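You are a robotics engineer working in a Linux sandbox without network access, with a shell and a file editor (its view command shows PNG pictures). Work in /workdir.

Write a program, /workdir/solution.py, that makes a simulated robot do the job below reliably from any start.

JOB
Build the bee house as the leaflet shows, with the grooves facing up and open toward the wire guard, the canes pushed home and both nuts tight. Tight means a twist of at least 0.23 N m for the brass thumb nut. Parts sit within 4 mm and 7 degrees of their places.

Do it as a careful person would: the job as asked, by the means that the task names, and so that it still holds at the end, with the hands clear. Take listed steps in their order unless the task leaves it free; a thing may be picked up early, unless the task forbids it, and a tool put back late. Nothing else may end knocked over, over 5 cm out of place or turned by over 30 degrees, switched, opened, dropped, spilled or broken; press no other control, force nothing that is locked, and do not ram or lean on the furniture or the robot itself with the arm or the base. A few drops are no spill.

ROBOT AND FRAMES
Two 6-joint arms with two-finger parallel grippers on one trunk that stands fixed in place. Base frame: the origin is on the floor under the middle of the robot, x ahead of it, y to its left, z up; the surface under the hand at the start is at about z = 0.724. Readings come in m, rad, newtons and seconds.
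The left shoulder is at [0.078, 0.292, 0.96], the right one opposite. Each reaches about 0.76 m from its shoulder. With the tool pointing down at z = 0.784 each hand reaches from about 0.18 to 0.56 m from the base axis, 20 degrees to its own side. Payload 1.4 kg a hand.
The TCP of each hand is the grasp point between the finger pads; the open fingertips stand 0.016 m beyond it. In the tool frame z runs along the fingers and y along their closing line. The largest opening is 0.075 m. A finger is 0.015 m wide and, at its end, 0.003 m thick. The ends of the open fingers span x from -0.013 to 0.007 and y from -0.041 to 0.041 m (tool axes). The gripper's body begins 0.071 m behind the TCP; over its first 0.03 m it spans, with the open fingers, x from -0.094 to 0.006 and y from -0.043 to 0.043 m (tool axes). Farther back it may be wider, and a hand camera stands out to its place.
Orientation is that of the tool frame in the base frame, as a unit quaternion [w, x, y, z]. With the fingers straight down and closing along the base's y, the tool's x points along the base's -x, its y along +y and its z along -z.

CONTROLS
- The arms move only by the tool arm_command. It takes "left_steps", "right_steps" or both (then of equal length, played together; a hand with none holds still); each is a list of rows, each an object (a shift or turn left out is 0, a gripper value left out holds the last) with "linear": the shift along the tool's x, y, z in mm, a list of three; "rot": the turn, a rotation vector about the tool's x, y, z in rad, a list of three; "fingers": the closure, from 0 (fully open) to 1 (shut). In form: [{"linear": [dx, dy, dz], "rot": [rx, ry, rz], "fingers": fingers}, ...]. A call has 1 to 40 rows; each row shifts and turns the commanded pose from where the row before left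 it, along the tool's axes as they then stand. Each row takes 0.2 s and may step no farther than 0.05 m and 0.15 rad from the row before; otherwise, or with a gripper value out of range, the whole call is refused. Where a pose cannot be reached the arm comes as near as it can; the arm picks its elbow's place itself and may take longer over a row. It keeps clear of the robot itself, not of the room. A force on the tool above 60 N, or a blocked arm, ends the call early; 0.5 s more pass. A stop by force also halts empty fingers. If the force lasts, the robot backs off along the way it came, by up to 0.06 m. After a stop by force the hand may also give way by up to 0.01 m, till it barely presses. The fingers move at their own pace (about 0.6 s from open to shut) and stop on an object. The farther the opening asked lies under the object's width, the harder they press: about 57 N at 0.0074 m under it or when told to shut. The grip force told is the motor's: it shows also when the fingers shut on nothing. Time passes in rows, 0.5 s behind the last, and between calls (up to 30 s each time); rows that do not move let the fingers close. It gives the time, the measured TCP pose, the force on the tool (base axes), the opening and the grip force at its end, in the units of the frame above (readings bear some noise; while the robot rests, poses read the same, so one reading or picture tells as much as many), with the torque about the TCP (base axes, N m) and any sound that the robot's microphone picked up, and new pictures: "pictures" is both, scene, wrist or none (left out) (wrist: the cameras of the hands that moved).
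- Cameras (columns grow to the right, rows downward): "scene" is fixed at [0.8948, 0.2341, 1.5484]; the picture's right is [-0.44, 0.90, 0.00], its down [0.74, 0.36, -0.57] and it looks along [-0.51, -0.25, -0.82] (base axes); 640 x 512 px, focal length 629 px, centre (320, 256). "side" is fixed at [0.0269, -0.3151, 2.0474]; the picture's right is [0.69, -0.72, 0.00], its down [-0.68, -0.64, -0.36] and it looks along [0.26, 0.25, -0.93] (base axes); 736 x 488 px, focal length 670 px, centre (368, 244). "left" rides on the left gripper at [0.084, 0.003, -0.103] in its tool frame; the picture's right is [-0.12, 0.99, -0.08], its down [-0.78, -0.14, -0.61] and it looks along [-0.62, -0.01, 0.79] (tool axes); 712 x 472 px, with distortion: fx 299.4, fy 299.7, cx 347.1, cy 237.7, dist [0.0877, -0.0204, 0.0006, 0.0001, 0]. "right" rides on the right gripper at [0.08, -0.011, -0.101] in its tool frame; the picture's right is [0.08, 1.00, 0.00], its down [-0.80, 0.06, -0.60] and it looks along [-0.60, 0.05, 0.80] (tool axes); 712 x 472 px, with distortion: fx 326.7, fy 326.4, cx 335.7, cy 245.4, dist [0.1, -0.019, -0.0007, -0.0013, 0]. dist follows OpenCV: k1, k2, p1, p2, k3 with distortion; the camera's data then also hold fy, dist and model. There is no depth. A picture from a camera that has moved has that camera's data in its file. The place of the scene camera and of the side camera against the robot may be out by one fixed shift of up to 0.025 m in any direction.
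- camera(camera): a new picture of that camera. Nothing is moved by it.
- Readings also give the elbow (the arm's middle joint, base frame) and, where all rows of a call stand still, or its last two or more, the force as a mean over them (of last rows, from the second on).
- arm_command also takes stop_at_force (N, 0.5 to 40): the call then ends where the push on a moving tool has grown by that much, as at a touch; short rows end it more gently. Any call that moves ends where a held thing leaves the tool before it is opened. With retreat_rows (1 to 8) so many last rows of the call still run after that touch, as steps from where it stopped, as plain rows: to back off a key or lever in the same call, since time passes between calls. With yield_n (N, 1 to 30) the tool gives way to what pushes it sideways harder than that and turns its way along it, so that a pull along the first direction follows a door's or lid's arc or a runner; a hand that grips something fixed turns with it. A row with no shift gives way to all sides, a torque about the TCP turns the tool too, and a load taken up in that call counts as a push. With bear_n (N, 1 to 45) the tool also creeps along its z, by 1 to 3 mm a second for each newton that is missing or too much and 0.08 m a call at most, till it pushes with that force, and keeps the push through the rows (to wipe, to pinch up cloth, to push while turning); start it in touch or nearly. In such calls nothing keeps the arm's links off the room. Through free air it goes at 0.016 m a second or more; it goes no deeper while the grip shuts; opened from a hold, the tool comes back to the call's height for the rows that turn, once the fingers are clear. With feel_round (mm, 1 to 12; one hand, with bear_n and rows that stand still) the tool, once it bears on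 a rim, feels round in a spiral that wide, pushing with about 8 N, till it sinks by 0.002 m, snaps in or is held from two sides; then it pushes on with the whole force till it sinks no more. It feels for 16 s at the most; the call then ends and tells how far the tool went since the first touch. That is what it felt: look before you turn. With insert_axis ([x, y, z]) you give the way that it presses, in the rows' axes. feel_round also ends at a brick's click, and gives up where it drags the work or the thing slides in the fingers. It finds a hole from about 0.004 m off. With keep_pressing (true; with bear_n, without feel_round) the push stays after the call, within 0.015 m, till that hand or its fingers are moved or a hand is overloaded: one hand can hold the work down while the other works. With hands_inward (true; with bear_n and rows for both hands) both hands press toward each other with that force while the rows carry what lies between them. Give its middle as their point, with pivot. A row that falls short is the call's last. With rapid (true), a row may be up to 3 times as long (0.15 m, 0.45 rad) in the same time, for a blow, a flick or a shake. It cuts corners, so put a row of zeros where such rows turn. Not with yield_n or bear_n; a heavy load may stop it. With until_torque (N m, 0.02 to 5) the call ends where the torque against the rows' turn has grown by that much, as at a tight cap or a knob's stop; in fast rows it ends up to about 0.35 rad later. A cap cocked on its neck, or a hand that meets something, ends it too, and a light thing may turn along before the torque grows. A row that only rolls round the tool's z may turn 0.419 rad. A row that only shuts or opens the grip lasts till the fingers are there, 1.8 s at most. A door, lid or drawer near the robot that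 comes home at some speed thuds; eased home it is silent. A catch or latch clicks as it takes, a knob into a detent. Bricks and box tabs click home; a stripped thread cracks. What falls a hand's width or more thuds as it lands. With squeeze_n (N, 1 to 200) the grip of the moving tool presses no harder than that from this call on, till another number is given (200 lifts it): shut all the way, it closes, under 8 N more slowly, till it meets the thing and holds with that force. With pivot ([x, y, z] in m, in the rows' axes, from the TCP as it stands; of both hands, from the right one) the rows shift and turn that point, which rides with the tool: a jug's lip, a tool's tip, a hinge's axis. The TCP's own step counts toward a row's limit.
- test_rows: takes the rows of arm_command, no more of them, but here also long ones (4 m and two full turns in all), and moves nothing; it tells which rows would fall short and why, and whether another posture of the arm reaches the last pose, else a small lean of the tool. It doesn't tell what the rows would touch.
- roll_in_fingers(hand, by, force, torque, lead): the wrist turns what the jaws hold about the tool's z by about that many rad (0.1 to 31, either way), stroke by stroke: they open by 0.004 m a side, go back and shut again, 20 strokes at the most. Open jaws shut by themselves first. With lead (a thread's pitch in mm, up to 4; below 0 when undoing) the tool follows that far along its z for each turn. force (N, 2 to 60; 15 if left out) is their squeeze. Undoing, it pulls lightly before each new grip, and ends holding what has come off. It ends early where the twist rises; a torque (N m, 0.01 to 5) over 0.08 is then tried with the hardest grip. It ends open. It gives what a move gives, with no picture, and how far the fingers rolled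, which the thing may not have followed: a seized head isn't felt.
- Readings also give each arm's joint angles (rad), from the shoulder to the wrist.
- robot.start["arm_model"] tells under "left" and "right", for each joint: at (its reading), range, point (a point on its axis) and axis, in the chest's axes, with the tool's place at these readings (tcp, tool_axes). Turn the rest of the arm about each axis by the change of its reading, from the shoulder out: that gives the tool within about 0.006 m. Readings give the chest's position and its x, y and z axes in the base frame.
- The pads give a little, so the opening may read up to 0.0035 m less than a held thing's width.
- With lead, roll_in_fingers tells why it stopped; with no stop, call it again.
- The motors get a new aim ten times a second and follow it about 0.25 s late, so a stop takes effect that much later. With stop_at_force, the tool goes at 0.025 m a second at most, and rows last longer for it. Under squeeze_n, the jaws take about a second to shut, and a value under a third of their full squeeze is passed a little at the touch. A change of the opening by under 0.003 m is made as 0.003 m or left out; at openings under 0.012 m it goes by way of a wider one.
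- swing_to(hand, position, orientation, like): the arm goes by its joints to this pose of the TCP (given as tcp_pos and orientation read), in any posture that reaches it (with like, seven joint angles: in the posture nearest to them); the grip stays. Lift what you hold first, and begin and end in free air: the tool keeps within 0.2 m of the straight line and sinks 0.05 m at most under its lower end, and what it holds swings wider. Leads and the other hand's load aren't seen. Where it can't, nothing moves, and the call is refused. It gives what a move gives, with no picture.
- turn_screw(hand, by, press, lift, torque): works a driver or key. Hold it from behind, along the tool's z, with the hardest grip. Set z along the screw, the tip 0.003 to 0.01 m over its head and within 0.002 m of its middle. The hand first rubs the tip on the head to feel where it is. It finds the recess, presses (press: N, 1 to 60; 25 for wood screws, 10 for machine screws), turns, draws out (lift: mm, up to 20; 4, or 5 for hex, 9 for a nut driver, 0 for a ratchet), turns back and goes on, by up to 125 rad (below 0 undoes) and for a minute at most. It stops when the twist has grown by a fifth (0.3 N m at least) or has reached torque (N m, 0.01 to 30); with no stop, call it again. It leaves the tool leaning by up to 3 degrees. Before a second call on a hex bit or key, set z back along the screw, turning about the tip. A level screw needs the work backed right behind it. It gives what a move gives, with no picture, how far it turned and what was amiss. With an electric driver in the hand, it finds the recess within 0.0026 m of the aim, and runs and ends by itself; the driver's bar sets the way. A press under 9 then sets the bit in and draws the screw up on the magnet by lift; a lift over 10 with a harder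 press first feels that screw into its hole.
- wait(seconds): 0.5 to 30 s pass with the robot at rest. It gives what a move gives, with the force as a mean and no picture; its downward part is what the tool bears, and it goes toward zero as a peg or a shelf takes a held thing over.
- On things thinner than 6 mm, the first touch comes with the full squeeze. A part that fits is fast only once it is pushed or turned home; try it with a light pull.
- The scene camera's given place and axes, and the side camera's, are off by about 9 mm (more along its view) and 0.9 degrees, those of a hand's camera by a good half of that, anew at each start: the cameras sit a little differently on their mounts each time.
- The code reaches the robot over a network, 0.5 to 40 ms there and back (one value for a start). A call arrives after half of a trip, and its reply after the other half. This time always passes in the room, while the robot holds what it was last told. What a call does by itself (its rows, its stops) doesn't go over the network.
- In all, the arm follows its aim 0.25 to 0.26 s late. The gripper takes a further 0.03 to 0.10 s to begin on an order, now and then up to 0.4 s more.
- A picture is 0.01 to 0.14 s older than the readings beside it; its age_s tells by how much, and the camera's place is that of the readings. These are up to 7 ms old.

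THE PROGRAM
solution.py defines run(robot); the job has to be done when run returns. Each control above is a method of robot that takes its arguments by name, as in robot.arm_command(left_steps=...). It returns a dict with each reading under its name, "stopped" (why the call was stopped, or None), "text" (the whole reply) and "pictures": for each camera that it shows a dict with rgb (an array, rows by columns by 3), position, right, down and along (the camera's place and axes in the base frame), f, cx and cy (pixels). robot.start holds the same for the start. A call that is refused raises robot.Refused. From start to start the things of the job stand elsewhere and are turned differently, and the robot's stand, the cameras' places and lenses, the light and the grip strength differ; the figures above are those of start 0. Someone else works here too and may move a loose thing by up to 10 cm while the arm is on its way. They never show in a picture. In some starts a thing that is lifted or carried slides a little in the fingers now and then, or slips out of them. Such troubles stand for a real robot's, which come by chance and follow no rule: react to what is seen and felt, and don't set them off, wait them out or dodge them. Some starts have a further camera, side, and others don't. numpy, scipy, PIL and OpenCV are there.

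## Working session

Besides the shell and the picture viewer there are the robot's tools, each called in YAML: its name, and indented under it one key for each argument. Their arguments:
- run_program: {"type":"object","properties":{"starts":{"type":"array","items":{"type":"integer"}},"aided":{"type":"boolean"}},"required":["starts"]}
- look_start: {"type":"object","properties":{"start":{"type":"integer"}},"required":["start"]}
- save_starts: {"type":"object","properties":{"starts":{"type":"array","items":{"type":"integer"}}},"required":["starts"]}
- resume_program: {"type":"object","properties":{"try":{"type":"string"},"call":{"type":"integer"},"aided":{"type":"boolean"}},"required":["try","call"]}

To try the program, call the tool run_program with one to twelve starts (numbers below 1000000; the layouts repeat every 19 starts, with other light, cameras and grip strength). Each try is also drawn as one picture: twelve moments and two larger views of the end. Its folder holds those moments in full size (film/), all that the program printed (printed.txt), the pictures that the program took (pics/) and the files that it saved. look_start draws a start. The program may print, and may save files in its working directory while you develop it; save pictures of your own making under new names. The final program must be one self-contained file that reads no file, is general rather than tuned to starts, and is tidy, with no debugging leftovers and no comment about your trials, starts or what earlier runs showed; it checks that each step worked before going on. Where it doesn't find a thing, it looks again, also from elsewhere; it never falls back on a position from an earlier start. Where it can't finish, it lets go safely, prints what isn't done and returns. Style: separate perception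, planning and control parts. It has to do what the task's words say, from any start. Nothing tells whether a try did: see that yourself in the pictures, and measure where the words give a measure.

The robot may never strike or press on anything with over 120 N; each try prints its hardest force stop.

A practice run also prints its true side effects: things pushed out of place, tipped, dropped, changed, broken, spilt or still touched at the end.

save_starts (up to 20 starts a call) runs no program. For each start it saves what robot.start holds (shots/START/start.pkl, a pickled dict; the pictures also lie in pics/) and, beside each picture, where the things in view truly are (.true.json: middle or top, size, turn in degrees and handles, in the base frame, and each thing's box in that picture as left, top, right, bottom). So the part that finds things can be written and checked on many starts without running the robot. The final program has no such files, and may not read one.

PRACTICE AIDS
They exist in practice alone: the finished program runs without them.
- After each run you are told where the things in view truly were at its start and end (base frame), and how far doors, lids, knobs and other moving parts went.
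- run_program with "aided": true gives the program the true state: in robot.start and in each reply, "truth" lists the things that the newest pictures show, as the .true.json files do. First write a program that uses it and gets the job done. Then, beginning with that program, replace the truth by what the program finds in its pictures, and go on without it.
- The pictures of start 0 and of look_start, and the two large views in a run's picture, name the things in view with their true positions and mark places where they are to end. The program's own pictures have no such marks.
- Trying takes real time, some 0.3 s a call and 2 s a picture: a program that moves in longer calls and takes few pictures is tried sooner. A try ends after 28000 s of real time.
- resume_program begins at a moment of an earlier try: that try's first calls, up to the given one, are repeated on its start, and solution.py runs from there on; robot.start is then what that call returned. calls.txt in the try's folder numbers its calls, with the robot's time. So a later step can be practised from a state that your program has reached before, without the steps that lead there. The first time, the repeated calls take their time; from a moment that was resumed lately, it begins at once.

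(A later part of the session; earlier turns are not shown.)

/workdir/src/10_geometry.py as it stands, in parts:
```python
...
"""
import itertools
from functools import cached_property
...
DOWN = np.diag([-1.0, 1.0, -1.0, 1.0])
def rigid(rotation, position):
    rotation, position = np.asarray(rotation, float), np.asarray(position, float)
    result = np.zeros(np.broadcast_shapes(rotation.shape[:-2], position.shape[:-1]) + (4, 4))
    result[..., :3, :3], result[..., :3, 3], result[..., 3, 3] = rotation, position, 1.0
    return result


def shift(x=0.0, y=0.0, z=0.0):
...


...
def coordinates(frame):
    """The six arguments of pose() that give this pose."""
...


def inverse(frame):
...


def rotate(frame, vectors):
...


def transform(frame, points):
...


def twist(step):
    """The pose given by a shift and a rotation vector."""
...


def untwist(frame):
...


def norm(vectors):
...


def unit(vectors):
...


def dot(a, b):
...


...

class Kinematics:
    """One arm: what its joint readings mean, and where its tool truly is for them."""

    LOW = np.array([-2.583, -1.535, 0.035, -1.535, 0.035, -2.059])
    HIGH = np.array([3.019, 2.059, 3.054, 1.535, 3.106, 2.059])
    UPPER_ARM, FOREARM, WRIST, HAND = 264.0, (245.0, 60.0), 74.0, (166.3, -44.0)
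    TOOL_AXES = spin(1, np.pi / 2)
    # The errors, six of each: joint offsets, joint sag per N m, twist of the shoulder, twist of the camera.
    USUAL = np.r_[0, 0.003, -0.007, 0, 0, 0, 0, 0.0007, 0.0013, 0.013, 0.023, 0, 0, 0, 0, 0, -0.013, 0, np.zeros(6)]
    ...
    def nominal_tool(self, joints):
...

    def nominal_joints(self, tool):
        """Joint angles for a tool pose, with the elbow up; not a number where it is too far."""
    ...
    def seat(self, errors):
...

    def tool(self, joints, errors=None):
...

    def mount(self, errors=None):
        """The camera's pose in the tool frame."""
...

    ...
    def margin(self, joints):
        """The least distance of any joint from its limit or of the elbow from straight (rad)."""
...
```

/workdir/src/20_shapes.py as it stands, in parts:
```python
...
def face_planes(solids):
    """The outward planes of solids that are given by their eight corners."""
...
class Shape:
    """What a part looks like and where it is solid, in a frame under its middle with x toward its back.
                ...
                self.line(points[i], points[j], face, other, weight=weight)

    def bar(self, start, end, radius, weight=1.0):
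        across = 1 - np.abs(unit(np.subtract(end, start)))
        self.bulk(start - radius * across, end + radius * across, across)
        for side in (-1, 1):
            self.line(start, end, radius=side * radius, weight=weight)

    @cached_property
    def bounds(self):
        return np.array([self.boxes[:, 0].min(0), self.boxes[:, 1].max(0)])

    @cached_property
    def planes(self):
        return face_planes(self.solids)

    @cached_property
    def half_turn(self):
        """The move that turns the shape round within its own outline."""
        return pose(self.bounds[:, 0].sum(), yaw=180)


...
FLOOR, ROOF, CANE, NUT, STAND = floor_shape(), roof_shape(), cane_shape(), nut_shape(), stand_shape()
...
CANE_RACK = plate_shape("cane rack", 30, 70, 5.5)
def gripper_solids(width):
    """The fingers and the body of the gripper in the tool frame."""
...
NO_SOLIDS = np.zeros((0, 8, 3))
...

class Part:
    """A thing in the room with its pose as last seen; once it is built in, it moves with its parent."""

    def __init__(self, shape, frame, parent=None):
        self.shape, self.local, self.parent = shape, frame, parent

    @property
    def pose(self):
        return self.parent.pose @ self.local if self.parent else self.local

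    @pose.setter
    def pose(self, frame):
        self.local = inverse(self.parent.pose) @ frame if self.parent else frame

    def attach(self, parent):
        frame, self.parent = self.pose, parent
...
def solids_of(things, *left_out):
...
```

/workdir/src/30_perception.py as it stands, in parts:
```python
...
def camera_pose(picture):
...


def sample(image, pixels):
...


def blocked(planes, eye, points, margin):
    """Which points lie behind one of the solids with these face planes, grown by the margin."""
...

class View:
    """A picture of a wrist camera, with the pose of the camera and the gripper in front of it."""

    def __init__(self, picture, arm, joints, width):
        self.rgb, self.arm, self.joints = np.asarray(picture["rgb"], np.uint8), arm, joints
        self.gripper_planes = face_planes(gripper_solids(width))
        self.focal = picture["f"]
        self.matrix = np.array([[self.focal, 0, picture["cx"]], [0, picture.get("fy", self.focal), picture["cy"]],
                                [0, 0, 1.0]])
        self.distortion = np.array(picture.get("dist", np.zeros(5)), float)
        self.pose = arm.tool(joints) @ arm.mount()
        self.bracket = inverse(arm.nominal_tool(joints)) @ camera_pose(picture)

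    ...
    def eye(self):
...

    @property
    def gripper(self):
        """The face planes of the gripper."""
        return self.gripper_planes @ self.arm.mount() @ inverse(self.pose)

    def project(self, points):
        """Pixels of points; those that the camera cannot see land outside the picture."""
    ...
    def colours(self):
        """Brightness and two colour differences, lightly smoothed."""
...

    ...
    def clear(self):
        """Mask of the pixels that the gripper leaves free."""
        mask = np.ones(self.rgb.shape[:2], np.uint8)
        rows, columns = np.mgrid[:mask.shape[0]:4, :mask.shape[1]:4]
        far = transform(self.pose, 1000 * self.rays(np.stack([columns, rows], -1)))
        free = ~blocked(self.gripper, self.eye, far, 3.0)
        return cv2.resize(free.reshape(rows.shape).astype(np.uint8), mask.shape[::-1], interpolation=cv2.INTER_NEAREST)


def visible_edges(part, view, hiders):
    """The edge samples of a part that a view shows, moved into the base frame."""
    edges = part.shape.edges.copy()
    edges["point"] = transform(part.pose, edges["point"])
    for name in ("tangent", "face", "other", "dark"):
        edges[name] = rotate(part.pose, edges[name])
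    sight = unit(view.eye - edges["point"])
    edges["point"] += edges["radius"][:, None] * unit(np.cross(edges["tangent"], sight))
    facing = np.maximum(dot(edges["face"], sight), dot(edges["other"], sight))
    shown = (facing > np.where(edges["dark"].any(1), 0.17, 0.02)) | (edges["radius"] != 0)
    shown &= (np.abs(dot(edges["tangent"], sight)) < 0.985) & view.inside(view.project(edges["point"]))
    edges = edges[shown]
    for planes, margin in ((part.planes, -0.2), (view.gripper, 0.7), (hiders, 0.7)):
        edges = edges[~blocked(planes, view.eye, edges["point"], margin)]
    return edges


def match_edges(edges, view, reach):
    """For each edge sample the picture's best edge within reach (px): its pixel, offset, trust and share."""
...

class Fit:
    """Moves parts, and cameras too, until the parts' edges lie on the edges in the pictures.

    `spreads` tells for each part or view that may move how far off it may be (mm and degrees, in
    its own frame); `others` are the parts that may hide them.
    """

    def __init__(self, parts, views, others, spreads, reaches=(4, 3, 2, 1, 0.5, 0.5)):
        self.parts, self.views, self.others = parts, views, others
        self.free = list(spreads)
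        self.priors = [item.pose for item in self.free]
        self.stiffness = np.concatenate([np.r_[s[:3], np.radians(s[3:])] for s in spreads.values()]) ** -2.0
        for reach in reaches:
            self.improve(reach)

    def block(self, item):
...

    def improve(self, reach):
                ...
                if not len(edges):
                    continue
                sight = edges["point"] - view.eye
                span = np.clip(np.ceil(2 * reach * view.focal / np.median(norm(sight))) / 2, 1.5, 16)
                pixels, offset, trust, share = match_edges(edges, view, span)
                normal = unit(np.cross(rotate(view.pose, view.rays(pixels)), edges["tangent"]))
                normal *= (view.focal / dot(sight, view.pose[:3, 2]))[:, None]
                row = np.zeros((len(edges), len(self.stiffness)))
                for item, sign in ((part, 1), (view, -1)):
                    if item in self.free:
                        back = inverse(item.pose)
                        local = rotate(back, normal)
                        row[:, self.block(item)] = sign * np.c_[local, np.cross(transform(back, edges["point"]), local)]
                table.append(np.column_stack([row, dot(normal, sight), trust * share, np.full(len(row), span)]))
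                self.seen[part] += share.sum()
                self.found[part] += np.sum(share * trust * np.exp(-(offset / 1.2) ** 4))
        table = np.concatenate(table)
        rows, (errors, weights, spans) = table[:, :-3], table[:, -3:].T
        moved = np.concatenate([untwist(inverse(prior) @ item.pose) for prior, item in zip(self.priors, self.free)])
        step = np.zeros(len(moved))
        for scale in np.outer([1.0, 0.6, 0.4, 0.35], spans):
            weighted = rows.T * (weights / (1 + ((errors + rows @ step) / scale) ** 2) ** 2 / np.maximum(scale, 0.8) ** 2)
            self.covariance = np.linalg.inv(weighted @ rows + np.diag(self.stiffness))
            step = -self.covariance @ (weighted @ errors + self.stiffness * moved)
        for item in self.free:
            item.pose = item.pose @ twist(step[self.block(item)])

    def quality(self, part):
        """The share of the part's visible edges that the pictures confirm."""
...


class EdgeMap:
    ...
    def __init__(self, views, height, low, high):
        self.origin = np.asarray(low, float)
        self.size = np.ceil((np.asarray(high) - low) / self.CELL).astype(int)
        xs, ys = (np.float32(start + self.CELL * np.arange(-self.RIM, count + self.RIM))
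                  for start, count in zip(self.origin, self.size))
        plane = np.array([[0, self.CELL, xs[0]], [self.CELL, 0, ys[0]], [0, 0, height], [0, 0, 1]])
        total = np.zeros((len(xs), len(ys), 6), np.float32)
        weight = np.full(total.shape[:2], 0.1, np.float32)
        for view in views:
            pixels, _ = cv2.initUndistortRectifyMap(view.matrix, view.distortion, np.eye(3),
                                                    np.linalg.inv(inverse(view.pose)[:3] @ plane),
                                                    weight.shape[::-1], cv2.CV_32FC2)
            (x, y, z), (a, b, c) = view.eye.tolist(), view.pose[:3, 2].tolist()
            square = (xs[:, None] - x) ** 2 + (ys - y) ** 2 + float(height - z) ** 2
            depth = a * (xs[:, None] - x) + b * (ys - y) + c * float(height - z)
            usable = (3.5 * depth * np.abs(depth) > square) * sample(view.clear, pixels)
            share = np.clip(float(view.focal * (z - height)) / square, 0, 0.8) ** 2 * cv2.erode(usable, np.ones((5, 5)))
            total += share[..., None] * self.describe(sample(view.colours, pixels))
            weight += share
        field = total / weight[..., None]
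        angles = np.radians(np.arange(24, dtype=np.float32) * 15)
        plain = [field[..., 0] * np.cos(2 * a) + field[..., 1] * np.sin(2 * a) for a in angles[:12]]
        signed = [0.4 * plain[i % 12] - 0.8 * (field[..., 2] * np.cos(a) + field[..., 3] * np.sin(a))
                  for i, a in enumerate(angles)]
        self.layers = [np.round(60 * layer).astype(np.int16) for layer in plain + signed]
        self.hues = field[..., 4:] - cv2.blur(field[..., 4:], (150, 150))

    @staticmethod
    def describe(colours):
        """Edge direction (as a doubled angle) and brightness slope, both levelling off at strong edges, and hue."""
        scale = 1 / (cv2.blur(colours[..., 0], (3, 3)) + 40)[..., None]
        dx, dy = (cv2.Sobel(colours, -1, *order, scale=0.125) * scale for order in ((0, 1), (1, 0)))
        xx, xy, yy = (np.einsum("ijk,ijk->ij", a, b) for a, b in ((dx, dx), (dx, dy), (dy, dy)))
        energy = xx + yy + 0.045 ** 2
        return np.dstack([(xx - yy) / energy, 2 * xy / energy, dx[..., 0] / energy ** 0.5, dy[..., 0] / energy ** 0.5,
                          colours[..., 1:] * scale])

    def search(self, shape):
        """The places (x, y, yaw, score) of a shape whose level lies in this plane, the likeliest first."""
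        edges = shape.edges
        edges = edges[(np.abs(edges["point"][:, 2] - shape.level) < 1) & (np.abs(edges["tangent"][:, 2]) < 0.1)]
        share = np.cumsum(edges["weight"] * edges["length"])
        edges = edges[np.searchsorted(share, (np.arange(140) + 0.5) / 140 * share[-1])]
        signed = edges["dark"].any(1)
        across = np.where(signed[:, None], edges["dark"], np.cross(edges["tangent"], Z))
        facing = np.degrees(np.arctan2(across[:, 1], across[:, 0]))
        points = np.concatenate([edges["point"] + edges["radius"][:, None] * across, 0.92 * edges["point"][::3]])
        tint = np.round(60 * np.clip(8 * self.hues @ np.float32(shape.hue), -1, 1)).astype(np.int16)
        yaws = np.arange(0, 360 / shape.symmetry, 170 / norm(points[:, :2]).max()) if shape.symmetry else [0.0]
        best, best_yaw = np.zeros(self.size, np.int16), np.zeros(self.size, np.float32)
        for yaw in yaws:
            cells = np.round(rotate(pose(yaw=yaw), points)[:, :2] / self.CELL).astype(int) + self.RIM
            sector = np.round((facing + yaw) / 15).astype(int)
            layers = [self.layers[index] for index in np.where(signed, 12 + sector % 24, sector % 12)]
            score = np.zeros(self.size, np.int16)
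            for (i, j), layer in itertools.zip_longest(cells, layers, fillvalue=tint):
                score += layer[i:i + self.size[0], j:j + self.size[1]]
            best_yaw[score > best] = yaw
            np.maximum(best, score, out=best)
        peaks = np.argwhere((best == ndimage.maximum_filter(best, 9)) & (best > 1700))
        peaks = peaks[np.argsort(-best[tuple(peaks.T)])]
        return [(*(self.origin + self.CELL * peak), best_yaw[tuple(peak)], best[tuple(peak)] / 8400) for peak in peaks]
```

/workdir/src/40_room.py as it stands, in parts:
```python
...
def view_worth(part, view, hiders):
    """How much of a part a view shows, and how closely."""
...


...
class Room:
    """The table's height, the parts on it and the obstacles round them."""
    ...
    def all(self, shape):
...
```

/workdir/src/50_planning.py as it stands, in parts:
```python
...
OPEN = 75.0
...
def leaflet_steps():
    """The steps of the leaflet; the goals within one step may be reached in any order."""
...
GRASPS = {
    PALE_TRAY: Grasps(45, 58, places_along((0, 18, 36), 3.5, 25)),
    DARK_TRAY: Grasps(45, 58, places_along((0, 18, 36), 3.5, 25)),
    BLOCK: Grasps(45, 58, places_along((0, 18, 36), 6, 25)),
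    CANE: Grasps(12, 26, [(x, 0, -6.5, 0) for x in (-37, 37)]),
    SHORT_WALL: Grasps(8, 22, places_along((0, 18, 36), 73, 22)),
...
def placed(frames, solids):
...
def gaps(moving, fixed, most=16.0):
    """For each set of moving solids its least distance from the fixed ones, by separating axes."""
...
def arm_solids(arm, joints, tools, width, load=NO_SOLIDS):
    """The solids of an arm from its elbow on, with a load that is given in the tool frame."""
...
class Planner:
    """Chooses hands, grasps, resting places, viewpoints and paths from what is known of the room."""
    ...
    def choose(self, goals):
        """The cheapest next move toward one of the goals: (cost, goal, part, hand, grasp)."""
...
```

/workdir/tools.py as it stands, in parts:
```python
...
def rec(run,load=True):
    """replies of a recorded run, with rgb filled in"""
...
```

```bash
cd /workdir && python3 - <<'E'
s=open('src/30_perception.py').read()
# edge field shared by views and maps
a=s.index('    @staticmethod\n    def describe');b=s.index('    def search(self')
s=s[:a]+s[b:]
s=s.replace('self.describe(','edge_field(')
s=s.replace('''class View:
''','''def edge_field(colours):
    """Edge direction (as a doubled angle) and brightness slope, both levelling off at strong edges, and hue."""
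    scale = 1 / (cv2.blur(colours[..., 0], (3, 3)) + 40)[..., None]
    dx, dy = (cv2.Sobel(colours, -1, *order, scale=0.125) * scale for order in ((0, 1), (1, 0)))
    xx, xy, yy = (np.einsum("ijk,ijk->ij", a, b) for a, b in ((dx, dx), (dx, dy), (dy, dy)))
    energy = xx + yy + 0.045 ** 2
    return np.dstack([(xx - yy) / energy, 2 * xy / energy, dx[..., 0] / energy ** 0.5, dy[..., 0] / energy ** 0.5,
                      colours[..., 1:] * scale])


class View(Placed):
''')
s=s.replace('''    def __init__(self, picture, arm, joints, width):
''','''    def __init__(self, picture, arm, joints, width, other_arm=NO_SOLIDS):
        super().__init__(arm.tool(joints) @ arm.mount())
''')
s=s.replace('''        self.pose = arm.tool(joints) @ arm.mount()
''','')
s=s.replace('''        self.gripper_planes = face_planes(gripper_solids(width))
''','''        self.gripper, self.other_arm = face_planes(gripper_solids(width)), face_planes(other_arm)
''')
s=s.replace('''    def gripper(self):
        """The face planes of the gripper."""
        return self.gripper_planes @ self.arm.mount() @ inverse(self.pose)''','''    def robot(self):
        """The face planes of those parts of the robot that may be in the picture."""
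        return np.concatenate([self.gripper @ self.arm.mount() @ inverse(self.pose), self.other_arm])''')
s=s.replace('blocked(self.gripper, self.eye, far, 3.0)','blocked(self.robot, self.eye, far, 2.0)').replace('(view.gripper, 0.7)','(view.robot, 0.7)')
s=s.replace('''    @cached_property
    def clear(self):''','''    @cached_property
    def field(self):
        return cv2.GaussianBlur(edge_field(self.colours)[..., :4], (0, 0), 1.2)

    @cached_property
    def clear(self):''')
s=s.replace('''        self.priors = [item.pose for item in self.free]''','''        self.priors = [item.local for item in self.free]''')
s=s.replace('((part, 1), (view, -1))','((part, 1), (part.parent, 1), (view, -1))')
s=s.replace('''                        back = inverse(item.pose)
                        local = rotate(back, normal)
                        row[:, self.block(item)] = sign * np.c_[local, np.cross(transform(back, edges["point"]), local)]''','''                        back = inverse(item.pose)
                        local, lever = rotate(back, normal), transform(back, edges["point"])
                        row[:, self.block(item)] += sign * np.c_[local, np.cross(lever, local)]''')
s=s.replace('inverse(prior) @ item.pose)','inverse(prior) @ item.local)').replace('item.pose = item.pose @ twist(step[self.block(item)])','item.local = item.local @ twist(step[self.block(item)])')
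s=s.replace('''class Fit:
''','''def seek(item, parts, views, others, spreads):
    """Moves a part or a view to where the parts' edges agree best with the pictures, by a narrowing random search."""
    chance, scale = np.random.default_rng(0), np.r_[spreads[:3], np.radians(spreads[3:])]
    samples = []
    for view in views:
        edges = np.concatenate([visible_edges(part, view, face_planes(solids_of(others, part))) for part in parts])
        share = np.cumsum(edges["weight"] * edges["length"] / norm(edges["point"] - view.eye) ** 2)
        if len(edges) > 5:
            samples.append((view, edges[np.searchsorted(share, (np.arange(160) + 0.5) / 160 * share[-1])]))
    best = np.zeros((1, 6))
    for count, width in ((900, 1.0), (25, 0.25), (15, 0.1)):
        steps = np.r_[best, (best + width * chance.normal(size=(count, *best.shape)) * (scale > 0)).reshape(-1, 6)]
        moves = item.pose @ twist(steps * scale * (-1 if item in views else 1)) @ inverse(item.pose)
        score = -0.004 * dot(steps, steps)
        for view, edges in samples:
            start = view.project(edges["point"])
            u, v = unit(view.project(edges["point"] + 0.1 * edges["tangent"]) - start).T
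            dark = np.sign(dot(view.project(edges["point"] + 0.1 * edges["dark"]) - start, np.c_[-v, u]))
            plain = 1 - 0.6 * np.abs(dark)
            pattern = np.c_[plain * (u * u - v * v), -2 * plain * u * v, -0.8 * dark * u, 0.8 * dark * v]
            score += dot(sample(view.field, view.project(transform(moves, edges["point"]))), pattern).mean(1)
        best = steps[np.argsort(-score)[:16]]
    item.local = item.local @ twist(best[0] * scale)


class Fit:
''')
open('src/30_perception.py','w').write(s)

s=open('src/20_shapes.py').read()
a=s.index('class Part:');b=s.index('    @property\n    def solids(self):')
s=s[:a]+'''class Part(Placed):
    """A thing in the room, with its pose as last seen."""

    def __init__(self, shape, frame):
        super().__init__(frame)
        self.shape = shape

'''+s[b:]
open('src/20_shapes.py','w').write(s)

s=open('src/10_geometry.py').read()
s=s.replace('''class Kinematics:''','''def straight(start, end, step=10.0):
    """Poses along the straight way from one pose to another, both included."""
    move = untwist(inverse(start) @ end)
    count = int(max(norm(move[:3]), 200 * norm(move[3:])) / step) + 2
    return start @ twist(np.outer(np.linspace(0, 1, count), move))


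class Placed:
    """Something with a pose; while it is attached to a parent, it moves with it."""

    def __init__(self, frame):
        self.local, self.parent = frame, None

    @property
    def pose(self):
        return self.parent.pose @ self.local if self.parent else self.local

    @pose.setter
    def pose(self, frame):
        self.local = inverse(self.parent.pose) @ frame if self.parent else frame

    def attach(self, parent):
        frame, self.parent = self.pose, parent
        self.pose = twist(untwist(frame))


class Kinematics:''')
open('src/10_geometry.py','w').write(s)
E
cat >> src/40_room.py <<'E'

    def observe(self, views, focus):
        """Brings fresh views and the parts in them into agreement; tells how well each part was confirmed."""
        held = [part for part in self.parts if part.parent in views]
        resting = [part for part in self.parts if not part.parent or part.parent in self.parts]
        shown = {}
        for view in views:
            worth = {part: view_worth(part, view, face_planes(solids_of(self.parts, part))) for part in resting
                     if part.shape is not CANE_RACK}
            best = [part for part in sorted(worth, key=worth.get, reverse=True)[:7] if worth[part] > 25]
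            if best:
                seek(view, best, [view], self.parts, (3.5, 3.5, 3.5, 0, 0, 0))
            shown.update(dict.fromkeys(best))
        for part in [part for part in focus if not part.parent]:
            seek(part, [part] + [child for child in shown if child.parent is part], views, self.parts, (3, 3, 0, 0, 0, 2))
        for part in held:
            seek(part, [part], views, self.parts, SLIP)
        parts = list(dict.fromkeys([*focus, *held, *shown]))
        spreads = {view: (3, 3, 3, 0.5, 0.5, 0.5) for view in views}
        for part in parts + [part.parent for part in parts if part.parent in self.parts]:
            spreads[part] = SLIP if part in held else PLAY if part.parent else (1.5, 1.5, 0.3, 0.15, 0.15, 1)
        return Fit(parts, views, self.parts, spreads, (2.5, 1.5, 1, 0.5, 0.5))
E
sed -i 's/^LOOK_ALIKE = .*/&\nSLIP, PLAY = (2.5, 0.8, 2, 0.7, 3, 1), (0.5, 0.5, 0.5, 0.7, 0.7, 0.7)/' src/40_room.py
cat >> src/50_planning.py <<'E'

    def route(self, hand, tool, width):
        """Joint angles along a free way to a tool pose: up, across and down; None if there is none."""
        arm, other = hand.arm, self.other(hand)
        obstacles = np.concatenate([self.obstacles(hand.held), other.solids])
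        width, load = max(width, hand.width), hand.load

        def room_along(joints):
            if not (arm.margin(joints) > -0.06).all():
                return -np.inf
            return gaps(arm_solids(arm, joints, arm.tool(joints), width, load), obstacles)

        def exits(end):
            inward = unit((transform(hand.home, 0 * Z) - end[:3, 3]) * [1, 1, 0])
            for rise, back in itertools.product((0, 35, 70, 115, 170), (0, 50, 120)):
                lifted = shift(z=min(rise, 35)) @ end
                way = np.concatenate([straight(end, lifted), straight(lifted, shift(*back * inward + rise * Z) @ end, 20)])
                joints = arm.joints(way)
                gap = np.atleast_1d(room_along(joints))
                if gap[-1] > 10 and gap.min() >= min(gap[0] - 1.5, 8):
                    yield joints

        def length(joints):
            return np.abs(np.diff(joints, axis=0) * [2, 2, 2, 1, 1, 0.7]).max(1).sum()

        ways = []
        for first, last in itertools.product(exits(arm.tool(hand.joints)), exits(tool)):
            between = np.linspace(first[-1], last[-1], int(length(np.array([first[-1], last[-1]])) / 0.07) + 2)
            ways.append((between, np.concatenate([first, between, last[::-1]])))
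        for between, way in sorted(ways, key=lambda pair: length(pair[1])):
            gap = np.atleast_1d(room_along(between))
            if gap.min() >= min(15, gap[0] - 0.5, gap[-1] - 0.5) > 0:
                return way
        return None

    def other(self, hand):
        return self.hands[1 - self.hands.index(hand)]

    def viewpoints(self, hand, point, parts):
        """Tool poses from which a hand's camera sees these parts round a point well, the best first."""
        other, camera = self.other(hand), hand.arm.mount()
        yaw, tilt, reach = np.array(list(itertools.product(range(-140, 141, 20), (-30, -15, 0, 15, 30, 45),
                                                           (170, 230, 300, 400))), float).T
        turn = pose(yaw=yaw, tilt=tilt) @ DOWN
        tools = shift(*point) @ turn @ shift(*-transform(camera, np.outer(reach, unit(Z - 0.3 * Y))).T)
        obstacles = np.concatenate([self.obstacles(hand.held), other.solids])
        joints = hand.arm.joints(tools)
        free = (hand.arm.margin(joints) > 0.12) & (tools[:, 2, 3] > self.room.table + 70)
        free[free] = gaps(arm_solids(hand.arm, joints[free], tools[free], OPEN, hand.load), obstacles, 30.0) >= 30
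        view = copy.copy(hand.view)
        view.other_arm = face_planes(other.solids)
        hiders = [face_planes(solids_of(self.room.parts, part)) for part in parts]

        def worth(tool):
            view.pose = tool @ camera
            return np.prod([view_worth(part, view, planes) + 1 for part, planes in zip(parts, hiders)])

        return sorted(tools[free], key=worth, reverse=True)
E
sed -i 's/^import itertools$/import copy\nimport itertools/' src/10_geometry.py
cat > src/60_hand.py <<'E'


# =============================================================================
# Control: the hands
# =============================================================================

class Hand:
    """One arm with its gripper: turns paths of the true tool pose into rows, and keeps the readings."""

    FRICTION = np.array([0.0035, 0.007, 0.007, 0.0035, 0.0035, 0.0035])

    def __init__(self, robot, side):
        self.robot, self.side = robot, side
        self.arm = Kinematics(side)
        self.home = pose(290, -330 * self.arm.sign, 990) @ DOWN
        self.held, self.drift, self.lag = None, np.eye(4), np.zeros(6)
        self.read(robot.start)
        self.aim = self.reading
        self.arm.bracket = inverse(self.reading) @ camera_pose(robot.start["pictures"][side])
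        self.view = View(robot.start["pictures"][side], self.arm, self.joints, self.width)

    def read(self, reply):
        side = self.side
        turn = Rotation.from_quat(reply[side + "_orientation"], scalar_first=True)
        self.reading = rigid(turn.as_matrix(), 1000 * np.array(reply[side + "_tcp_pos"]))
        self.joints = self.arm.nominal_joints(self.reading)
        self.width = 1000 * reply[side + "_width"]
        self.force = np.array(reply[side + "_force"])
        self.picture = (reply.get("pictures") or {}).get(side)
        self.stopped = reply.get("stopped")
        if self.stopped:
            self.aim = self.reading

    @property
    def pose(self):
        return self.drift @ self.arm.tool(self.joints)

    @property
    def load(self):
        return placed(self.held.local, self.held.shape.solids) if self.held else NO_SOLIDS

    @property
    def solids(self):
        return arm_solids(self.arm, self.joints, self.pose, self.width)

    def joints_for(self, tools):
        return self.arm.joints(inverse(self.drift) @ tools)

    def rows(self, joints, speed):
        """Rows that ease along a path of joint angles, leading each joint by what its friction holds back."""
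        tools = self.arm.nominal_tool(joints)
        steps = untwist(inverse(tools[:-1]) @ tools[1:])
        distance = np.r_[0, np.cumsum(np.maximum(norm(steps[:, :3]), 330 * norm(steps[:, 3:])) + 1e-6)]
        clock = np.linspace(0, 1, int(7.5 * distance[-1] / speed) + 3)
        eased = distance[-1] * clock ** 2 * (3 - 2 * clock)
        path = np.column_stack([np.interp(eased, distance, angles) for angles in joints.T])
        rows = []
        for before, after in itertools.pairwise(path):
            self.lead = np.clip(getattr(self, "lead", 0) + 4 * (after - before), -self.FRICTION, self.FRICTION)
            target = self.arm.nominal_tool(after + self.lead + self.lag)
            step = untwist(inverse(self.aim) @ target)
            count = int(max(norm(step[:3]) / 49, norm(step[3:]) / 0.148)) + 1
            for aim in self.aim @ twist(np.outer(np.arange(1, count + 1) / count, step)):
                step = untwist(inverse(self.aim) @ aim)
                rows.append({"linear": step[:3].tolist(), "rot": step[3:].tolist()})
                self.aim = twist(untwist(aim))
        return rows

    def command(self, rows, picture=False, **options):
        for start in range(0, len(rows), 40):
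            last = start + 40 >= len(rows)
            self.read(self.robot.arm_command(**{self.side + "_steps": rows[start:start + 40]},
                                             pictures="wrist" if picture and last else "none", **options))
            if self.stopped:
                trace("   stopped:", self.stopped)
                return False
        return True

    def play(self, joints, speed, width=None, **options):
        rows = self.rows(joints, speed) + [{"linear": [0, 0, 0]}]
        if width is not None:
            rows[0]["fingers"] = 1 - width / OPEN
        return self.command(rows, **options)

    def glide(self, *tools, speed=60, **options):
        """Moves the tool along straight lines through these poses."""
        way = np.concatenate([straight(*pair) for pair in itertools.pairwise([self.pose, *tools])])
        return self.play(self.joints_for(way), speed, **options)

    def settle(self, tool, heading, tolerance=0.35, tries=4):
        """Comes to a pose precisely, with every joint already going the way that it will go on along a heading."""
        target = self.joints_for(tool)
        ways = np.where(self.joints_for(shift(*5 * heading) @ tool) >= target, 1, -1)
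        before = self.joints_for(shift(*-4 * heading) @ tool) - ways * 0.008
        for _ in range(tries):
            self.play(np.array([self.joints, before, target]), 40)
            self.lag = np.clip(self.lag + 0.9 * (target - self.joints), -0.04, 0.04)
            miss = (self.pose - tool)[:3, 3]
            trace("      settle", miss, 1000 * (target - self.joints) * ways)
            if norm(np.cross(miss, heading)) < tolerance:
                break

    def set_width(self, width, **options):
        self.command([{"fingers": float(np.clip(1 - width / OPEN, 0, 1))}], **options)
E
cat > src/70_job.py <<'E'


# =============================================================================
# Control: the job
# =============================================================================

class Setback(Exception):
    """A step did not work out; it may be tried again."""


SURVEY = {
    "left": [(290, 130, 930, 0, -15), (400, 150, 930, -10, 5), (290, 330, 930, 0, -20), (300, 250, 930, 55, 5),
             (440, 340, 930, 0, 0), (400, 330, 920, -60, 15), (300, 360, 930, -10, 20), (500, 300, 930, 0, 15)],
    "right": [(250, -240, 950, -50, 10), (250, -245, 930, 0, -12), (380, -170, 930, -10, 0), (330, -170, 920, 60, 10),
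              (290, -70, 930, 0, -15), (400, -70, 930, 10, 10), (350, -100, 920, -45, 20), (300, -170, 930, 0, 20)],
}


def survey(robot, hands):
    """Views of the whole table from both hands."""
    views = [hand.view for hand in hands]
    for places in zip(*(SURVEY[hand.side] for hand in hands)):
        rows = [hand.rows(hand.joints_for(straight(hand.pose, pose(*place) @ DOWN)), 230)
                for hand, place in zip(hands, places)]
        count = max(map(len, rows)) + 1
        reply = robot.arm_command(pictures="wrist", **{
            hand.side + "_steps": some + [{"linear": [0, 0, 0]}] * (count - len(some)) for hand, some in zip(hands, rows)})
        for hand in hands:
            hand.read(reply)
            views.append(View(hand.picture, hand.arm, hand.joints, hand.width))
    return views


class Builder:
    """Carries out the steps with both hands, looking before and after each."""

    def __init__(self, robot):
        self.robot = robot
        self.hands = [Hand(robot, side) for side in ("left", "right")]
        self.room = Room(survey(robot, self.hands))
        self.planner = Planner(self.room, self.hands)
        self.floor, = self.room.all(FLOOR)

    def look(self, hands, *focus):
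        """Corrects the hands, their loads and the parts in view by a picture from each hand."""
        for hand in hands:
            picture = hand.picture or self.robot.camera(camera=hand.side)["pictures"][hand.side]
            hand.view = View(picture, hand.arm, hand.joints, hand.width, self.planner.other(hand).solids)
            hand.view.pose, hand.picture = hand.pose @ hand.arm.mount(), None
            if hand.held:
                hand.held.attach(hand.view)
        fit = self.room.observe([hand.view for hand in hands], focus)
        for hand in hands:
            hand.drift = twist(untwist(hand.view.pose @ inverse(hand.arm.tool(hand.joints) @ hand.arm.mount())))
            if hand.held:
                hand.held.attach(hand)
        trace_look(self, hands, focus, fit)
        return fit

    def travel(self, hand, tool, width=None, picture=False):
        """Takes a hand to a pose by a free way; the other hand makes room if it has to."""
        other = self.planner.other(hand)
        way = self.planner.route(hand, tool, width or hand.width)
        near = gaps(arm_solids(hand.arm, hand.arm.joints(tool), tool, OPEN, hand.load)[None], other.solids, 30.0)[0] < 30
        if (way is None or near) and norm((other.pose - other.home)[:3, 3]) > 20 and tool is not hand.home:
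            self.travel(other, other.home)
            way = self.planner.route(hand, tool, width or hand.width)
        if way is None:
            raise Setback(f"no free way for the {hand.side} hand")
        hand.drift, hand.lag = np.eye(4), np.zeros(6)
        if not hand.play(way, 200, width, picture=picture):
            raise Setback(f"the {hand.side} hand was stopped: {hand.stopped}")

    def pick(self, hand, part, grasp):
        grasps = GRASPS[part.shape]
        self.travel(hand, shift(z=45) @ part.pose @ grasp, grasps.opening, picture=True)
        self.look([hand], part)
        grip = part.pose @ grasp
        hand.glide(shift(z=30) @ grip, grip)
        trace("   at grip", (hand.pose - grip)[:3, 3])
        hand.set_width(0)
        trace("   width", hand.width)
        part.attach(hand)
        hand.held = part
        before = part.local
        hand.glide(shift(z=45) @ hand.pose, picture=True)
        self.look([hand])
        trace("   slip", coordinates(inverse(before) @ part.local), "grasp", coordinates(inverse(part.local) @ DOWN))
E
cat > dev/rec.py <<'E'

import pickle as _pk, time as _tm, os as _os, traceback as _tb
np.set_printoptions(precision=2,suppress=True,linewidth=200)
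_LOG=[]
def _fmt(a):
    if isinstance(a,np.ndarray): return '['+' '.join(f'{v:.1f}' if abs(v)>=1 else f'{v:.2f}' for v in a.ravel())+']'
    if isinstance(a,(float,np.floating)): return f'{a:.2f}'
    return str(a)
def trace(*a):
    with open('trace.txt','a') as f: f.write(f'{max(len(_LOG)-1,0)} '+' '.join(map(_fmt,a))+'\n')
def trace_look(b,hands,focus,fit):
    held=[h.held for h in hands if h.held]
    trace('    look',*[x for h in hands for x in (h.side[0],(h.pose-h.arm.tool(h.joints))[:3,3])],*[f"{'*' if p in focus or p in held else ''}{p.shape.name[:2]+p.shape.name[-2:]}:{fit.quality(p):.2f}/{fit.seen[p]:.0f}" for p in fit.parts[:5]])
    for h in hands:
        v=h.view;im=cv2.resize(v.rgb[...,::-1],None,fx=2,fy=2,interpolation=cv2.INTER_CUBIC)
        for p in fit.parts:
            e=visible_edges(p,v,face_planes(solids_of(b.room.parts,p)))
            if not len(e): continue
            px,off,tr,sh=match_edges(e,v,1.5)
            for u,o,t in zip(v.project(e['point'])*2+.5,off,tr): cv2.circle(im,tuple(int(round(a*8)) for a in u),9,(255,0,0) if abs(o)<1 and t>.4 else (0,0,255),-1,cv2.LINE_AA,3)
        cv2.imwrite(f'o{len(_LOG)-1:04d}_{h.side[0]}.jpg',im[::-1,::-1],[cv2.IMWRITE_JPEG_QUALITY,85])
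class Rec:
    def __init__(s,robot):
        s._r=robot;s.start=robot.start;s.Refused=robot.Refused;s.log=_LOG;s.log.append(('start',{},s.strip(robot.start)));s.spent=0
    def strip(s,r):
        if not isinstance(r,dict): return r
        r=dict(r);P={}
        for k,v in (r.get('pictures') or {}).items():
            P[k]={a:b for a,b in v.items() if a!='rgb'};P[k]['file']=f'k{len(s.log):04d}_{k}.jpg'
            cv2.imwrite(P[k]['file'],np.asarray(v['rgb'],np.uint8)[...,::-1],[cv2.IMWRITE_JPEG_QUALITY,96,cv2.IMWRITE_JPEG_SAMPLING_FACTOR,cv2.IMWRITE_JPEG_SAMPLING_FACTOR_444])
        r['pictures']=P
        return r
    def __getattr__(s,name):
        f=getattr(s._r,name)
        def call(**kw):
            t=_tm.time();r=f(**kw);s.spent+=_tm.time()-t;s.log.append((name,kw,s.strip(r)));return r
        return call
    def dump(s): _pk.dump(s.log,open('rec.pkl','wb'))
class _P(_pk.Pickler):
    def persistent_id(s,o):
        if isinstance(o,Shape): return ('shape',o.name)
        if isinstance(o,Rec): return ('robot','')
        if isinstance(o,type) and globals().get(o.__name__) is o and o.__module__==Shape.__module__: return ('class',o.__name__)
        if isinstance(o,np.ndarray) and o.size>100000: return ('zeros',o.shape)
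def save(b,name=None):
    with open(f'state{len(_LOG)-1}.pkl','wb') as f: _P(f).dump(b)
def load(path,robot):
    shapes={v.name:v for v in list(globals().values()) if isinstance(v,Shape)}
    class U(_pk.Unpickler):
        def persistent_load(s,k): return shapes[k[1]] if k[0]=='shape' else robot if k[0]=='robot' else np.broadcast_to(np.uint8(0),k[1]) if k[0]=='zeros' else globals()[k[1]]
    return U(open(path,'rb')).load()
def run(robot):
    robot=Rec(robot);t0=_tm.time()
    try: main(robot)
    except Exception: trace(_tb.format_exc());print(_tb.format_exc()[-500:])
    finally: robot.dump();print('real',round(_tm.time()-t0),'in calls',round(robot.spent),'calls',len(_LOG))
E
cat > dev/e5.py <<'E'
def main(robot):
    b=Builder(robot);save(b)
    c,goal,part,hand,g=b.planner.choose(leaflet_steps()[0]);trace(c,part.shape.name,hand.side,coordinates(g@DOWN))
    b.pick(hand,part,g)
    above=lambda d: b.floor.pose@shift(z=goal.depth+d)@goal.seat
    b.travel(hand,above(20)@inverse(part.local),picture=True)
    b.look([hand],b.floor);save(b)
    for k in range(3):
        hand.settle(above(5)@inverse(part.local),-Z)
        trace('pred',coordinates(inverse(above(0))@part.pose))
        b.look([hand],b.floor);trace('seen',coordinates(inverse(above(0))@part.pose))
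    o=b.planner.other(hand);t=_tm.time()
    vp=b.planner.viewpoints(o,transform(above(-20),[25,0,0]),[part,b.floor]);trace(len(vp),_tm.time()-t,coordinates(vp[0]@DOWN))
    b.travel(o,vp[0],picture=True)
    for k in range(2):
        f=b.look([hand,o],b.floor);trace('seen2',coordinates(inverse(above(0))@part.pose))
    b.goal=goal;save(b)
E
./mk e5
```

```text
1536 solution.py
```

run_program:
  starts: [0]

```text
start 0: the program ran to its end; ended at 98 s after 32 calls; force stops 0; side effects: bee dark is still touched; picture: runs/016_start0/film.png
truly, at the start (base frame, m): bee house floor middle [0.5, -0.059, 0.787], turned -98.0 degrees; pale nest tray middle [0.316, 0.156, 0.732], turned 76.0 degrees; pale nest tray middle [0.327, -0.199, 0.732], turned -89.0 degrees; pale nest tray middle [0.289, -0.282, 0.732], turned 76.0 degrees; dark nest tray middle [0.363, 0.223, 0.732], turned 82.0 degrees; dark nest tray middle [0.293, -0.372, 0.732], turned -112.0 degrees; dark nest tray middle [0.315, -0.006, 0.732], turned 48.0 degrees; cane block middle [0.321, -0.112, 0.736], turned 90.0 degrees; cane block middle [0.325, 0.085, 0.736], turned -110.0 degrees; bamboo cane middle [0.534, 0.351, 0.736], turned -93.0 degrees; bamboo cane middle [0.532, 0.321, 0.736], turned -93.0 degrees; bamboo cane middle [0.53, 0.288, 0.736], turned -93.0 degrees; bamboo cane middle [0.528, 0.256, 0.736], turned -93.0 degrees; short wall middle [0.496, -0.196, 0.775], turned -3.0 degrees; long wall middle [0.491, -0.28, 0.775], turned -3.0 degrees; short wall middle [0.493, -0.252, 0.775], turned -3.0 degrees
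truly, at the end (base frame, m): bee house floor middle [0.5, -0.059, 0.787], turned -98.0 degrees; pale nest tray middle [0.316, 0.156, 0.732], turned 76.0 degrees; pale nest tray middle [0.327, -0.199, 0.732], turned -89.0 degrees; pale nest tray middle [0.289, -0.282, 0.732], turned 76.0 degrees; dark nest tray middle [0.363, 0.223, 0.732], turned 82.0 degrees; dark nest tray middle [0.293, -0.372, 0.732], turned -112.0 degrees; dark nest tray middle [0.498, -0.093, 0.864], turned -98.0 degrees; cane block middle [0.321, -0.112, 0.736], turned 90.0 degrees; cane block middle [0.325, 0.085, 0.736], turned -110.0 degrees; bamboo cane middle [0.534, 0.351, 0.736], turned -93.0 degrees; bamboo cane middle [0.532, 0.321, 0.736], turned -93.0 degrees; bamboo cane middle [0.53, 0.288, 0.736], turned -93.0 degrees; bamboo cane middle [0.528, 0.256, 0.736], turned -93.0 degrees; short wall middle [0.496, -0.196, 0.775], turned -3.0 degrees; long wall middle [0.491, -0.28, 0.775], turned -3.0 degrees; short wall middle [0.493, -0.252, 0.775], turned -3.0 degrees
real 119 in calls 93 calls 33
```

```bash
cd /workdir && cat $(ls -d runs/* | tail -1)/trace.txt; tail -3 $(ls -d runs/* | tail -1)/calls.txt | cut -c1-150
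```

```text
8 detect floor 1 [0.91]
8 detect loaded wall rack 1 [0.82]
8 detect leaflet stand 1 [0.97]
8 detect roof 1 [0.84]
8 detect pale tray 3 [0.92 0.90 0.86]
8 detect cane block 2 [0.92 0.89]
8 detect dark tray 3 [0.92 0.91 0.86]
8 detect cane 4 [0.79 0.78 0.77 0.75]
8 detect nut 2 [0.79 0.79]
8 0.94 dark tray right [-3.1 0.00 20.4 -0.00 20.0 0.00]
9     look r [0.10 1.3 0.73] *daay:0.91/346 daay:0.91/277 paay:0.83/212 cack:0.92/135 cack:0.82/76
10    at grip [-1.6 -0.62 -0.81]
11    width 44.10
12     look r [-1.7 2.4 0.28] *daay:0.89/329 paay:0.82/226 daay:0.91/241 cack:0.93/138 cack:0.86/77
12    slip [-2.0 2.3 0.08 0.56 0.03 -0.22] grasp [-0.42 -0.37 18.5 -0.42 20.2 0.50]
13     look r [-0.03 0.73 0.20] *flor:0.88/358 *daay:0.92/329 lock:0.85/364 roof:0.86/85
14       settle [-2.4 -0.70 -4.4] [-1.2 -0.76 -15.6 -9.2 -0.41 0.62]
15       settle [0.06 0.52 0.97] [-1.9 -4.3 11.5 11.4 -3.8 -5.3]
16       settle [-0.33 -1.0 -1.2] [3.0 4.2 -12.2 -11.1 5.4 6.7]
17       settle [-0.78 -0.83 -0.00] [1.1 0.25 0.23 5.1 -0.44 -5.1]
17 pred [-0.71 -0.97 5.0 -0.35 -0.21 -0.08]
18     look r [0.73 -1.3 0.04] *flor:0.87/354 *daay:0.91/329 lock:0.83/360 roof:0.84/76
18 seen [0.32 -2.8 4.8 -0.56 -0.26 0.05]
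19       settle [0.51 0.33 -0.37] [1.4 1.0 -3.6 -6.9 4.5 1.3]
20       settle [-0.27 -0.40 0.18] [-1.6 -2.0 4.4 5.7 -5.2 3.4]
21       settle [0.35 1.5 0.70] [-0.47 1.2 0.50 -3.1 5.2 -2.7]
22       settle [-0.49 -0.96 -0.45] [0.68 1.6 -4.2 -1.3 -1.7 1.2]
22 pred [-0.34 -1.1 4.5 -0.00 -0.02 -0.15]
23     look r [0.41 -0.98 0.15] *flor:0.85/360 *daay:0.91/329 lock:0.82/353 roof:0.85/79
23 seen [-0.50 -0.72 4.7 -0.01 0.02 -0.19]
24       settle [0.42 0.41 1.5] [-1.8 -1.4 8.1 6.6 -4.3 -0.75]
25       settle [-0.71 0.12 -1.2] [-0.35 0.11 -4.8 -3.5 1.5 -0.49]
26       settle [0.66 -0.63 0.61] [2.5 2.3 -1.7 -2.8 1.7 -1.3]
27       settle [-0.48 0.31 0.78] [-2.1 -4.7 11.8 13.2 -2.4 2.2]
27 pred [-0.60 0.11 5.8 0.20 -0.22 -0.36]
28     look r [0.33 -0.99 0.24] *flor:0.88/361 *daay:0.91/329 lock:0.83/349 roof:0.84/81
28 seen [-0.55 0.22 5.8 0.16 -0.14 -0.33]
28 8 0.05 [469.4 39.8 935.2 -80.0 45.0 0.00]
30     look r [0.41 -0.92 0.25] l [1.0 -0.09 0.19] *flor:0.86/844 *daay:0.84/537 lock:0.82/511 roof:0.85/81 paay:0.87/220
30 seen2 [-0.75 0.13 5.9 0.13 -0.22 -0.41]
32     look r [0.34 -0.93 0.27] l [0.95 -0.06 0.24] *flor:0.86/844 *daay:0.83/537 lock:0.83/511 roof:0.84/81 paay:0.87/221
32 seen2 [-0.74 0.13 6.0 0.13 -0.23 -0.44]
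30 97.1 s camera
31 97.6 s camera
32 97.6 s camera
```

```bash
cd /workdir && cat > dev/e6.py <<'E'
def main(robot):
    b=load('/workdir/runs/016_start0/state32.pkl',robot);o,hand=b.hands;part=hand.held;goal=b.goal
    above=lambda d,x=0,y=0: b.floor.pose@shift(x,y,goal.depth+d)@goal.seat@inverse(part.local)
    rel=lambda: coordinates(inverse(b.floor.pose@shift(z=goal.depth)@goal.seat)@part.pose)
    rng=np.random.default_rng(1)
    def raw(Q):
        rows=[]
        for q in Q:
            T=hand.arm.nominal_tool(q);st=untwist(inverse(hand.aim)@T);hand.aim=T;rows.append({'linear':st[:3].tolist(),'rot':st[3:].tolist()})
        hand.command(rows)
    hand.glide(above(25));t=_tm.time()
    S={'A':[25,25,0],'B':[25,25,12,0],'C':[40,40,27,13,0],'D':[20,-17,14,-11,9,-7,5,-3,0],'E':[25,25,20,15,10,5,0]}
    for n,a in S.items():
        E=[];M=[]
        for k in range(8):
            T=above(25,*rng.uniform(-2,2,2));q=hand.joints_for(T);w=np.where(hand.joints_for(shift(z=-5)@T)>=q,1,-1)
            raw([q-w*v/1000 for v in a]);E.append(1000*(q-hand.joints)*w);M.append((hand.pose-T)[:3,3])
        trace(n,np.mean(E,0),np.std(E,0),np.std(M,0))
    trace('time',_tm.time()-t);hand.lag*=0
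    for x,y in ((0,0),(1,0),(2,0),(-2,0),(0,1),(0,2),(0,-2),(3,0),(0,3)):
        hand.glide(above(12,x,y));hand.glide(above(-9,x,y),speed=60);trace(x,y,rel(),hand.force)
        hand.glide(shift(z=20)@hand.pose)
E
./mk e6
```

```text
1541 solution.py
```

resume_program:
  try: "016_start0"
  call: 32

```text
start 0: the program ran to its end; ended at 205 s after 68 calls; force stops 0; side effects: none; picture: runs/017_start0/film.png
truly, at the start (base frame, m): bee house floor middle [0.5, -0.059, 0.787], turned -98.0 degrees; pale nest tray middle [0.316, 0.156, 0.732], turned 76.0 degrees; pale nest tray middle [0.327, -0.199, 0.732], turned -89.0 degrees; pale nest tray middle [0.289, -0.282, 0.732], turned 76.0 degrees; dark nest tray middle [0.363, 0.223, 0.732], turned 82.0 degrees; dark nest tray middle [0.293, -0.372, 0.732], turned -112.0 degrees; dark nest tray middle [0.315, -0.006, 0.732], turned 48.0 degrees; cane block middle [0.321, -0.112, 0.736], turned 90.0 degrees; cane block middle [0.325, 0.085, 0.736], turned -110.0 degrees; bamboo cane middle [0.534, 0.351, 0.736], turned -93.0 degrees; bamboo cane middle [0.532, 0.321, 0.736], turned -93.0 degrees; bamboo cane middle [0.53, 0.288, 0.736], turned -93.0 degrees; bamboo cane middle [0.528, 0.256, 0.736], turned -93.0 degrees; short wall middle [0.496, -0.196, 0.775], turned -3.0 degrees; long wall middle [0.491, -0.28, 0.775], turned -3.0 degrees; short wall middle [0.493, -0.252, 0.775], turned -3.0 degrees
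truly, at the end (base frame, m): bee house floor middle [0.501, -0.057, 0.787], turned -98.0 degrees; pale nest tray middle [0.316, 0.156, 0.732], turned 76.0 degrees; pale nest tray middle [0.327, -0.199, 0.732], turned -89.0 degrees; pale nest tray middle [0.289, -0.282, 0.732], turned 76.0 degrees; dark nest tray middle [0.363, 0.223, 0.732], turned 82.0 degrees; dark nest tray middle [0.293, -0.372, 0.732], turned -112.0 degrees; dark nest tray middle [0.445, -0.145, 0.757], turned -124.0 degrees; cane block middle [0.321, -0.112, 0.736], turned 90.0 degrees; cane block middle [0.325, 0.085, 0.736], turned -110.0 degrees; bamboo cane middle [0.534, 0.351, 0.736], turned -93.0 degrees; bamboo cane middle [0.532, 0.321, 0.736], turned -93.0 degrees; bamboo cane middle [0.53, 0.288, 0.736], turned -93.0 degrees; bamboo cane middle [0.528, 0.256, 0.736], turned -93.0 degrees; short wall middle [0.496, -0.201, 0.775], turned -3.0 degrees; long wall middle [0.491, -0.28, 0.775], turned -3.0 degrees; short wall middle [0.493, -0.252, 0.775], turned -3.0 degrees
real 79 in calls 79 calls 69
```

```bash
cd /workdir && cat > tr <<'E'
#!/bin/bash
cd /workdir; d=$(ls -d runs/${1}* | tail -1); cat $d/trace.txt
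E
chmod +x tr; ./tr
```

```text
9 A [5.4 6.1 -5.8 0.70 5.9 3.2] [1.2 1.5 4.1 3.4 2.1 1.5] [0.65 0.25 1.2]
17    stopped: stopped in row 4 (right hand): the held thing left the tool; the commanded pose is now the measured one
17 B [5.0 10.5 -10.2 -4.5 8.0 4.8] [0.80 2.6 7.2 5.3 2.0 1.5] [0.69 0.45 0.89]
25 C [1.5 8.2 -1.0 -0.39 6.0 4.3] [0.98 3.1 4.8 4.2 1.9 1.4] [0.56 0.23 0.29]
33 D [0.94 1.5 -4.0 -3.1 1.4 3.1] [1.6 1.4 3.4 3.6 1.6 2.3] [0.56 0.43 0.62]
41 E [3.9 8.3 -3.6 -4.8 6.7 6.1] [1.8 3.2 3.6 2.8 3.4 2.4] [0.45 0.53 0.74]
41 time 52.94
43 0 0 [-0.40 0.05 -10.5 -0.03 -0.28 0.06] [0.20 -0.30 -0.40]
46 1 0 [0.00 0.75 -10.9 0.10 -0.29 0.15] [0.00 0.00 0.40]
49 2 0 [1.1 0.20 -9.6 0.20 -0.18 0.04] [0.00 0.20 -0.10]
52 -2 0 [-2.7 0.14 -9.1 0.20 -0.13 0.02] [-0.70 0.60 -0.20]
55 0 1 [-1.5 0.92 -10.1 0.20 -0.14 0.02] [0.10 0.00 -1.1]
58 0 2 [-1.7 2.3 -10.4 0.10 -0.03 0.15] [-0.10 0.50 0.60]
61 0 -2 [-0.58 -2.3 -9.4 0.10 -0.17 0.19] [0.30 0.40 -0.40]
64 3 0 [1.9 -0.27 -10.1 0.17 0.09 -0.16] [0.10 -1.1 1.4]
67 0 3 [-1.2 3.2 -10.0 0.29 -0.25 -0.14] [-0.10 -0.50 -0.30]
```

```bash
cd /workdir && cat > tmp/t.py <<'E'
import tools
L=tools.rec('017_start0',False)
for i in (0,5,10,15,16,17,18): r=L[i][2];print(i,r['clock'],r['right_width'],r['right_grasp_force'],r['right_force'])
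print(L[17][2]['text'][:700]);print(L[17][2].keys())
E
./py tmp/t.py
```

```text
0 97.6 0.0441 56.7 [0.2, 0.1, -0.8]
5 103.7 0.0441 57.0 [-2.2, -0.6, -1.3]
10 109.6 0.0441 56.4 [0.0, 0.3, 0.3]
15 116.3 0.0441 56.8 [-3.7, -1.7, -0.1]
16 117.7 0.0441 56.4 [0.3, 0.0, 0.9]
17 119.7 0.0 38.2 [-0.6, -0.1, -0.2]
18 121.3 0.0 38.5 [3.9, 1.5, 1.2]
clock: 119.7
left_tcp_pos: [0.4855, 0.0384, 0.9388]
left_orientation: [0.317, 0.605, 0.695, -0.226]
left_force: [-0.6, 0.1, 0.8]
left_wrist_torque: [-0.01, -0.01, -0.01]
left_width: 0.0749
left_grasp_force: 0.1
left_joint angles: [0.415, 0.513, 0.0, 1.461, 0.611, 0.963, -0.84]
left_elbow: [0.197, 0.24, 1.1899]
right_tcp_pos: [0.4975, -0.0867, 0.905]
right_orientation: [0.211, 0.06, 0.976, 0.013]
right_force: [-0.6, -0.1, -0.2]
right_wrist_torque: [0.01, 0.02, 0.0]
right_width: 0.0
right_grasp_force: 38.2
right_joint angles: [0.471, 0.651, 0.0, 1.267, 0.84, 1.759, 0.557]
right_elbow: [0.2201, -0.2179, 1.17]
right joints allow a turn about the tool's z of: [1.396, -1.745]
chest position: [-0.0
dict_keys(['stopped', 'text', 'clock', 'left_tcp_pos', 'left_orientation', 'left_force', 'left_wrist_torque', 'left_width', 'left_grasp_force', 'left_joint angles', 'left_elbow', 'right_tcp_pos', 'right_orientation', 'right_force', 'right_wrist_torque', 'right_width', 'right_grasp_force', 'right_joint angles', 'right_elbow', "right joints allow a turn about the tool's z of", 'chest position', 'chest axes', 'stopped in row 4 (right hand)', 'pictures'])
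```

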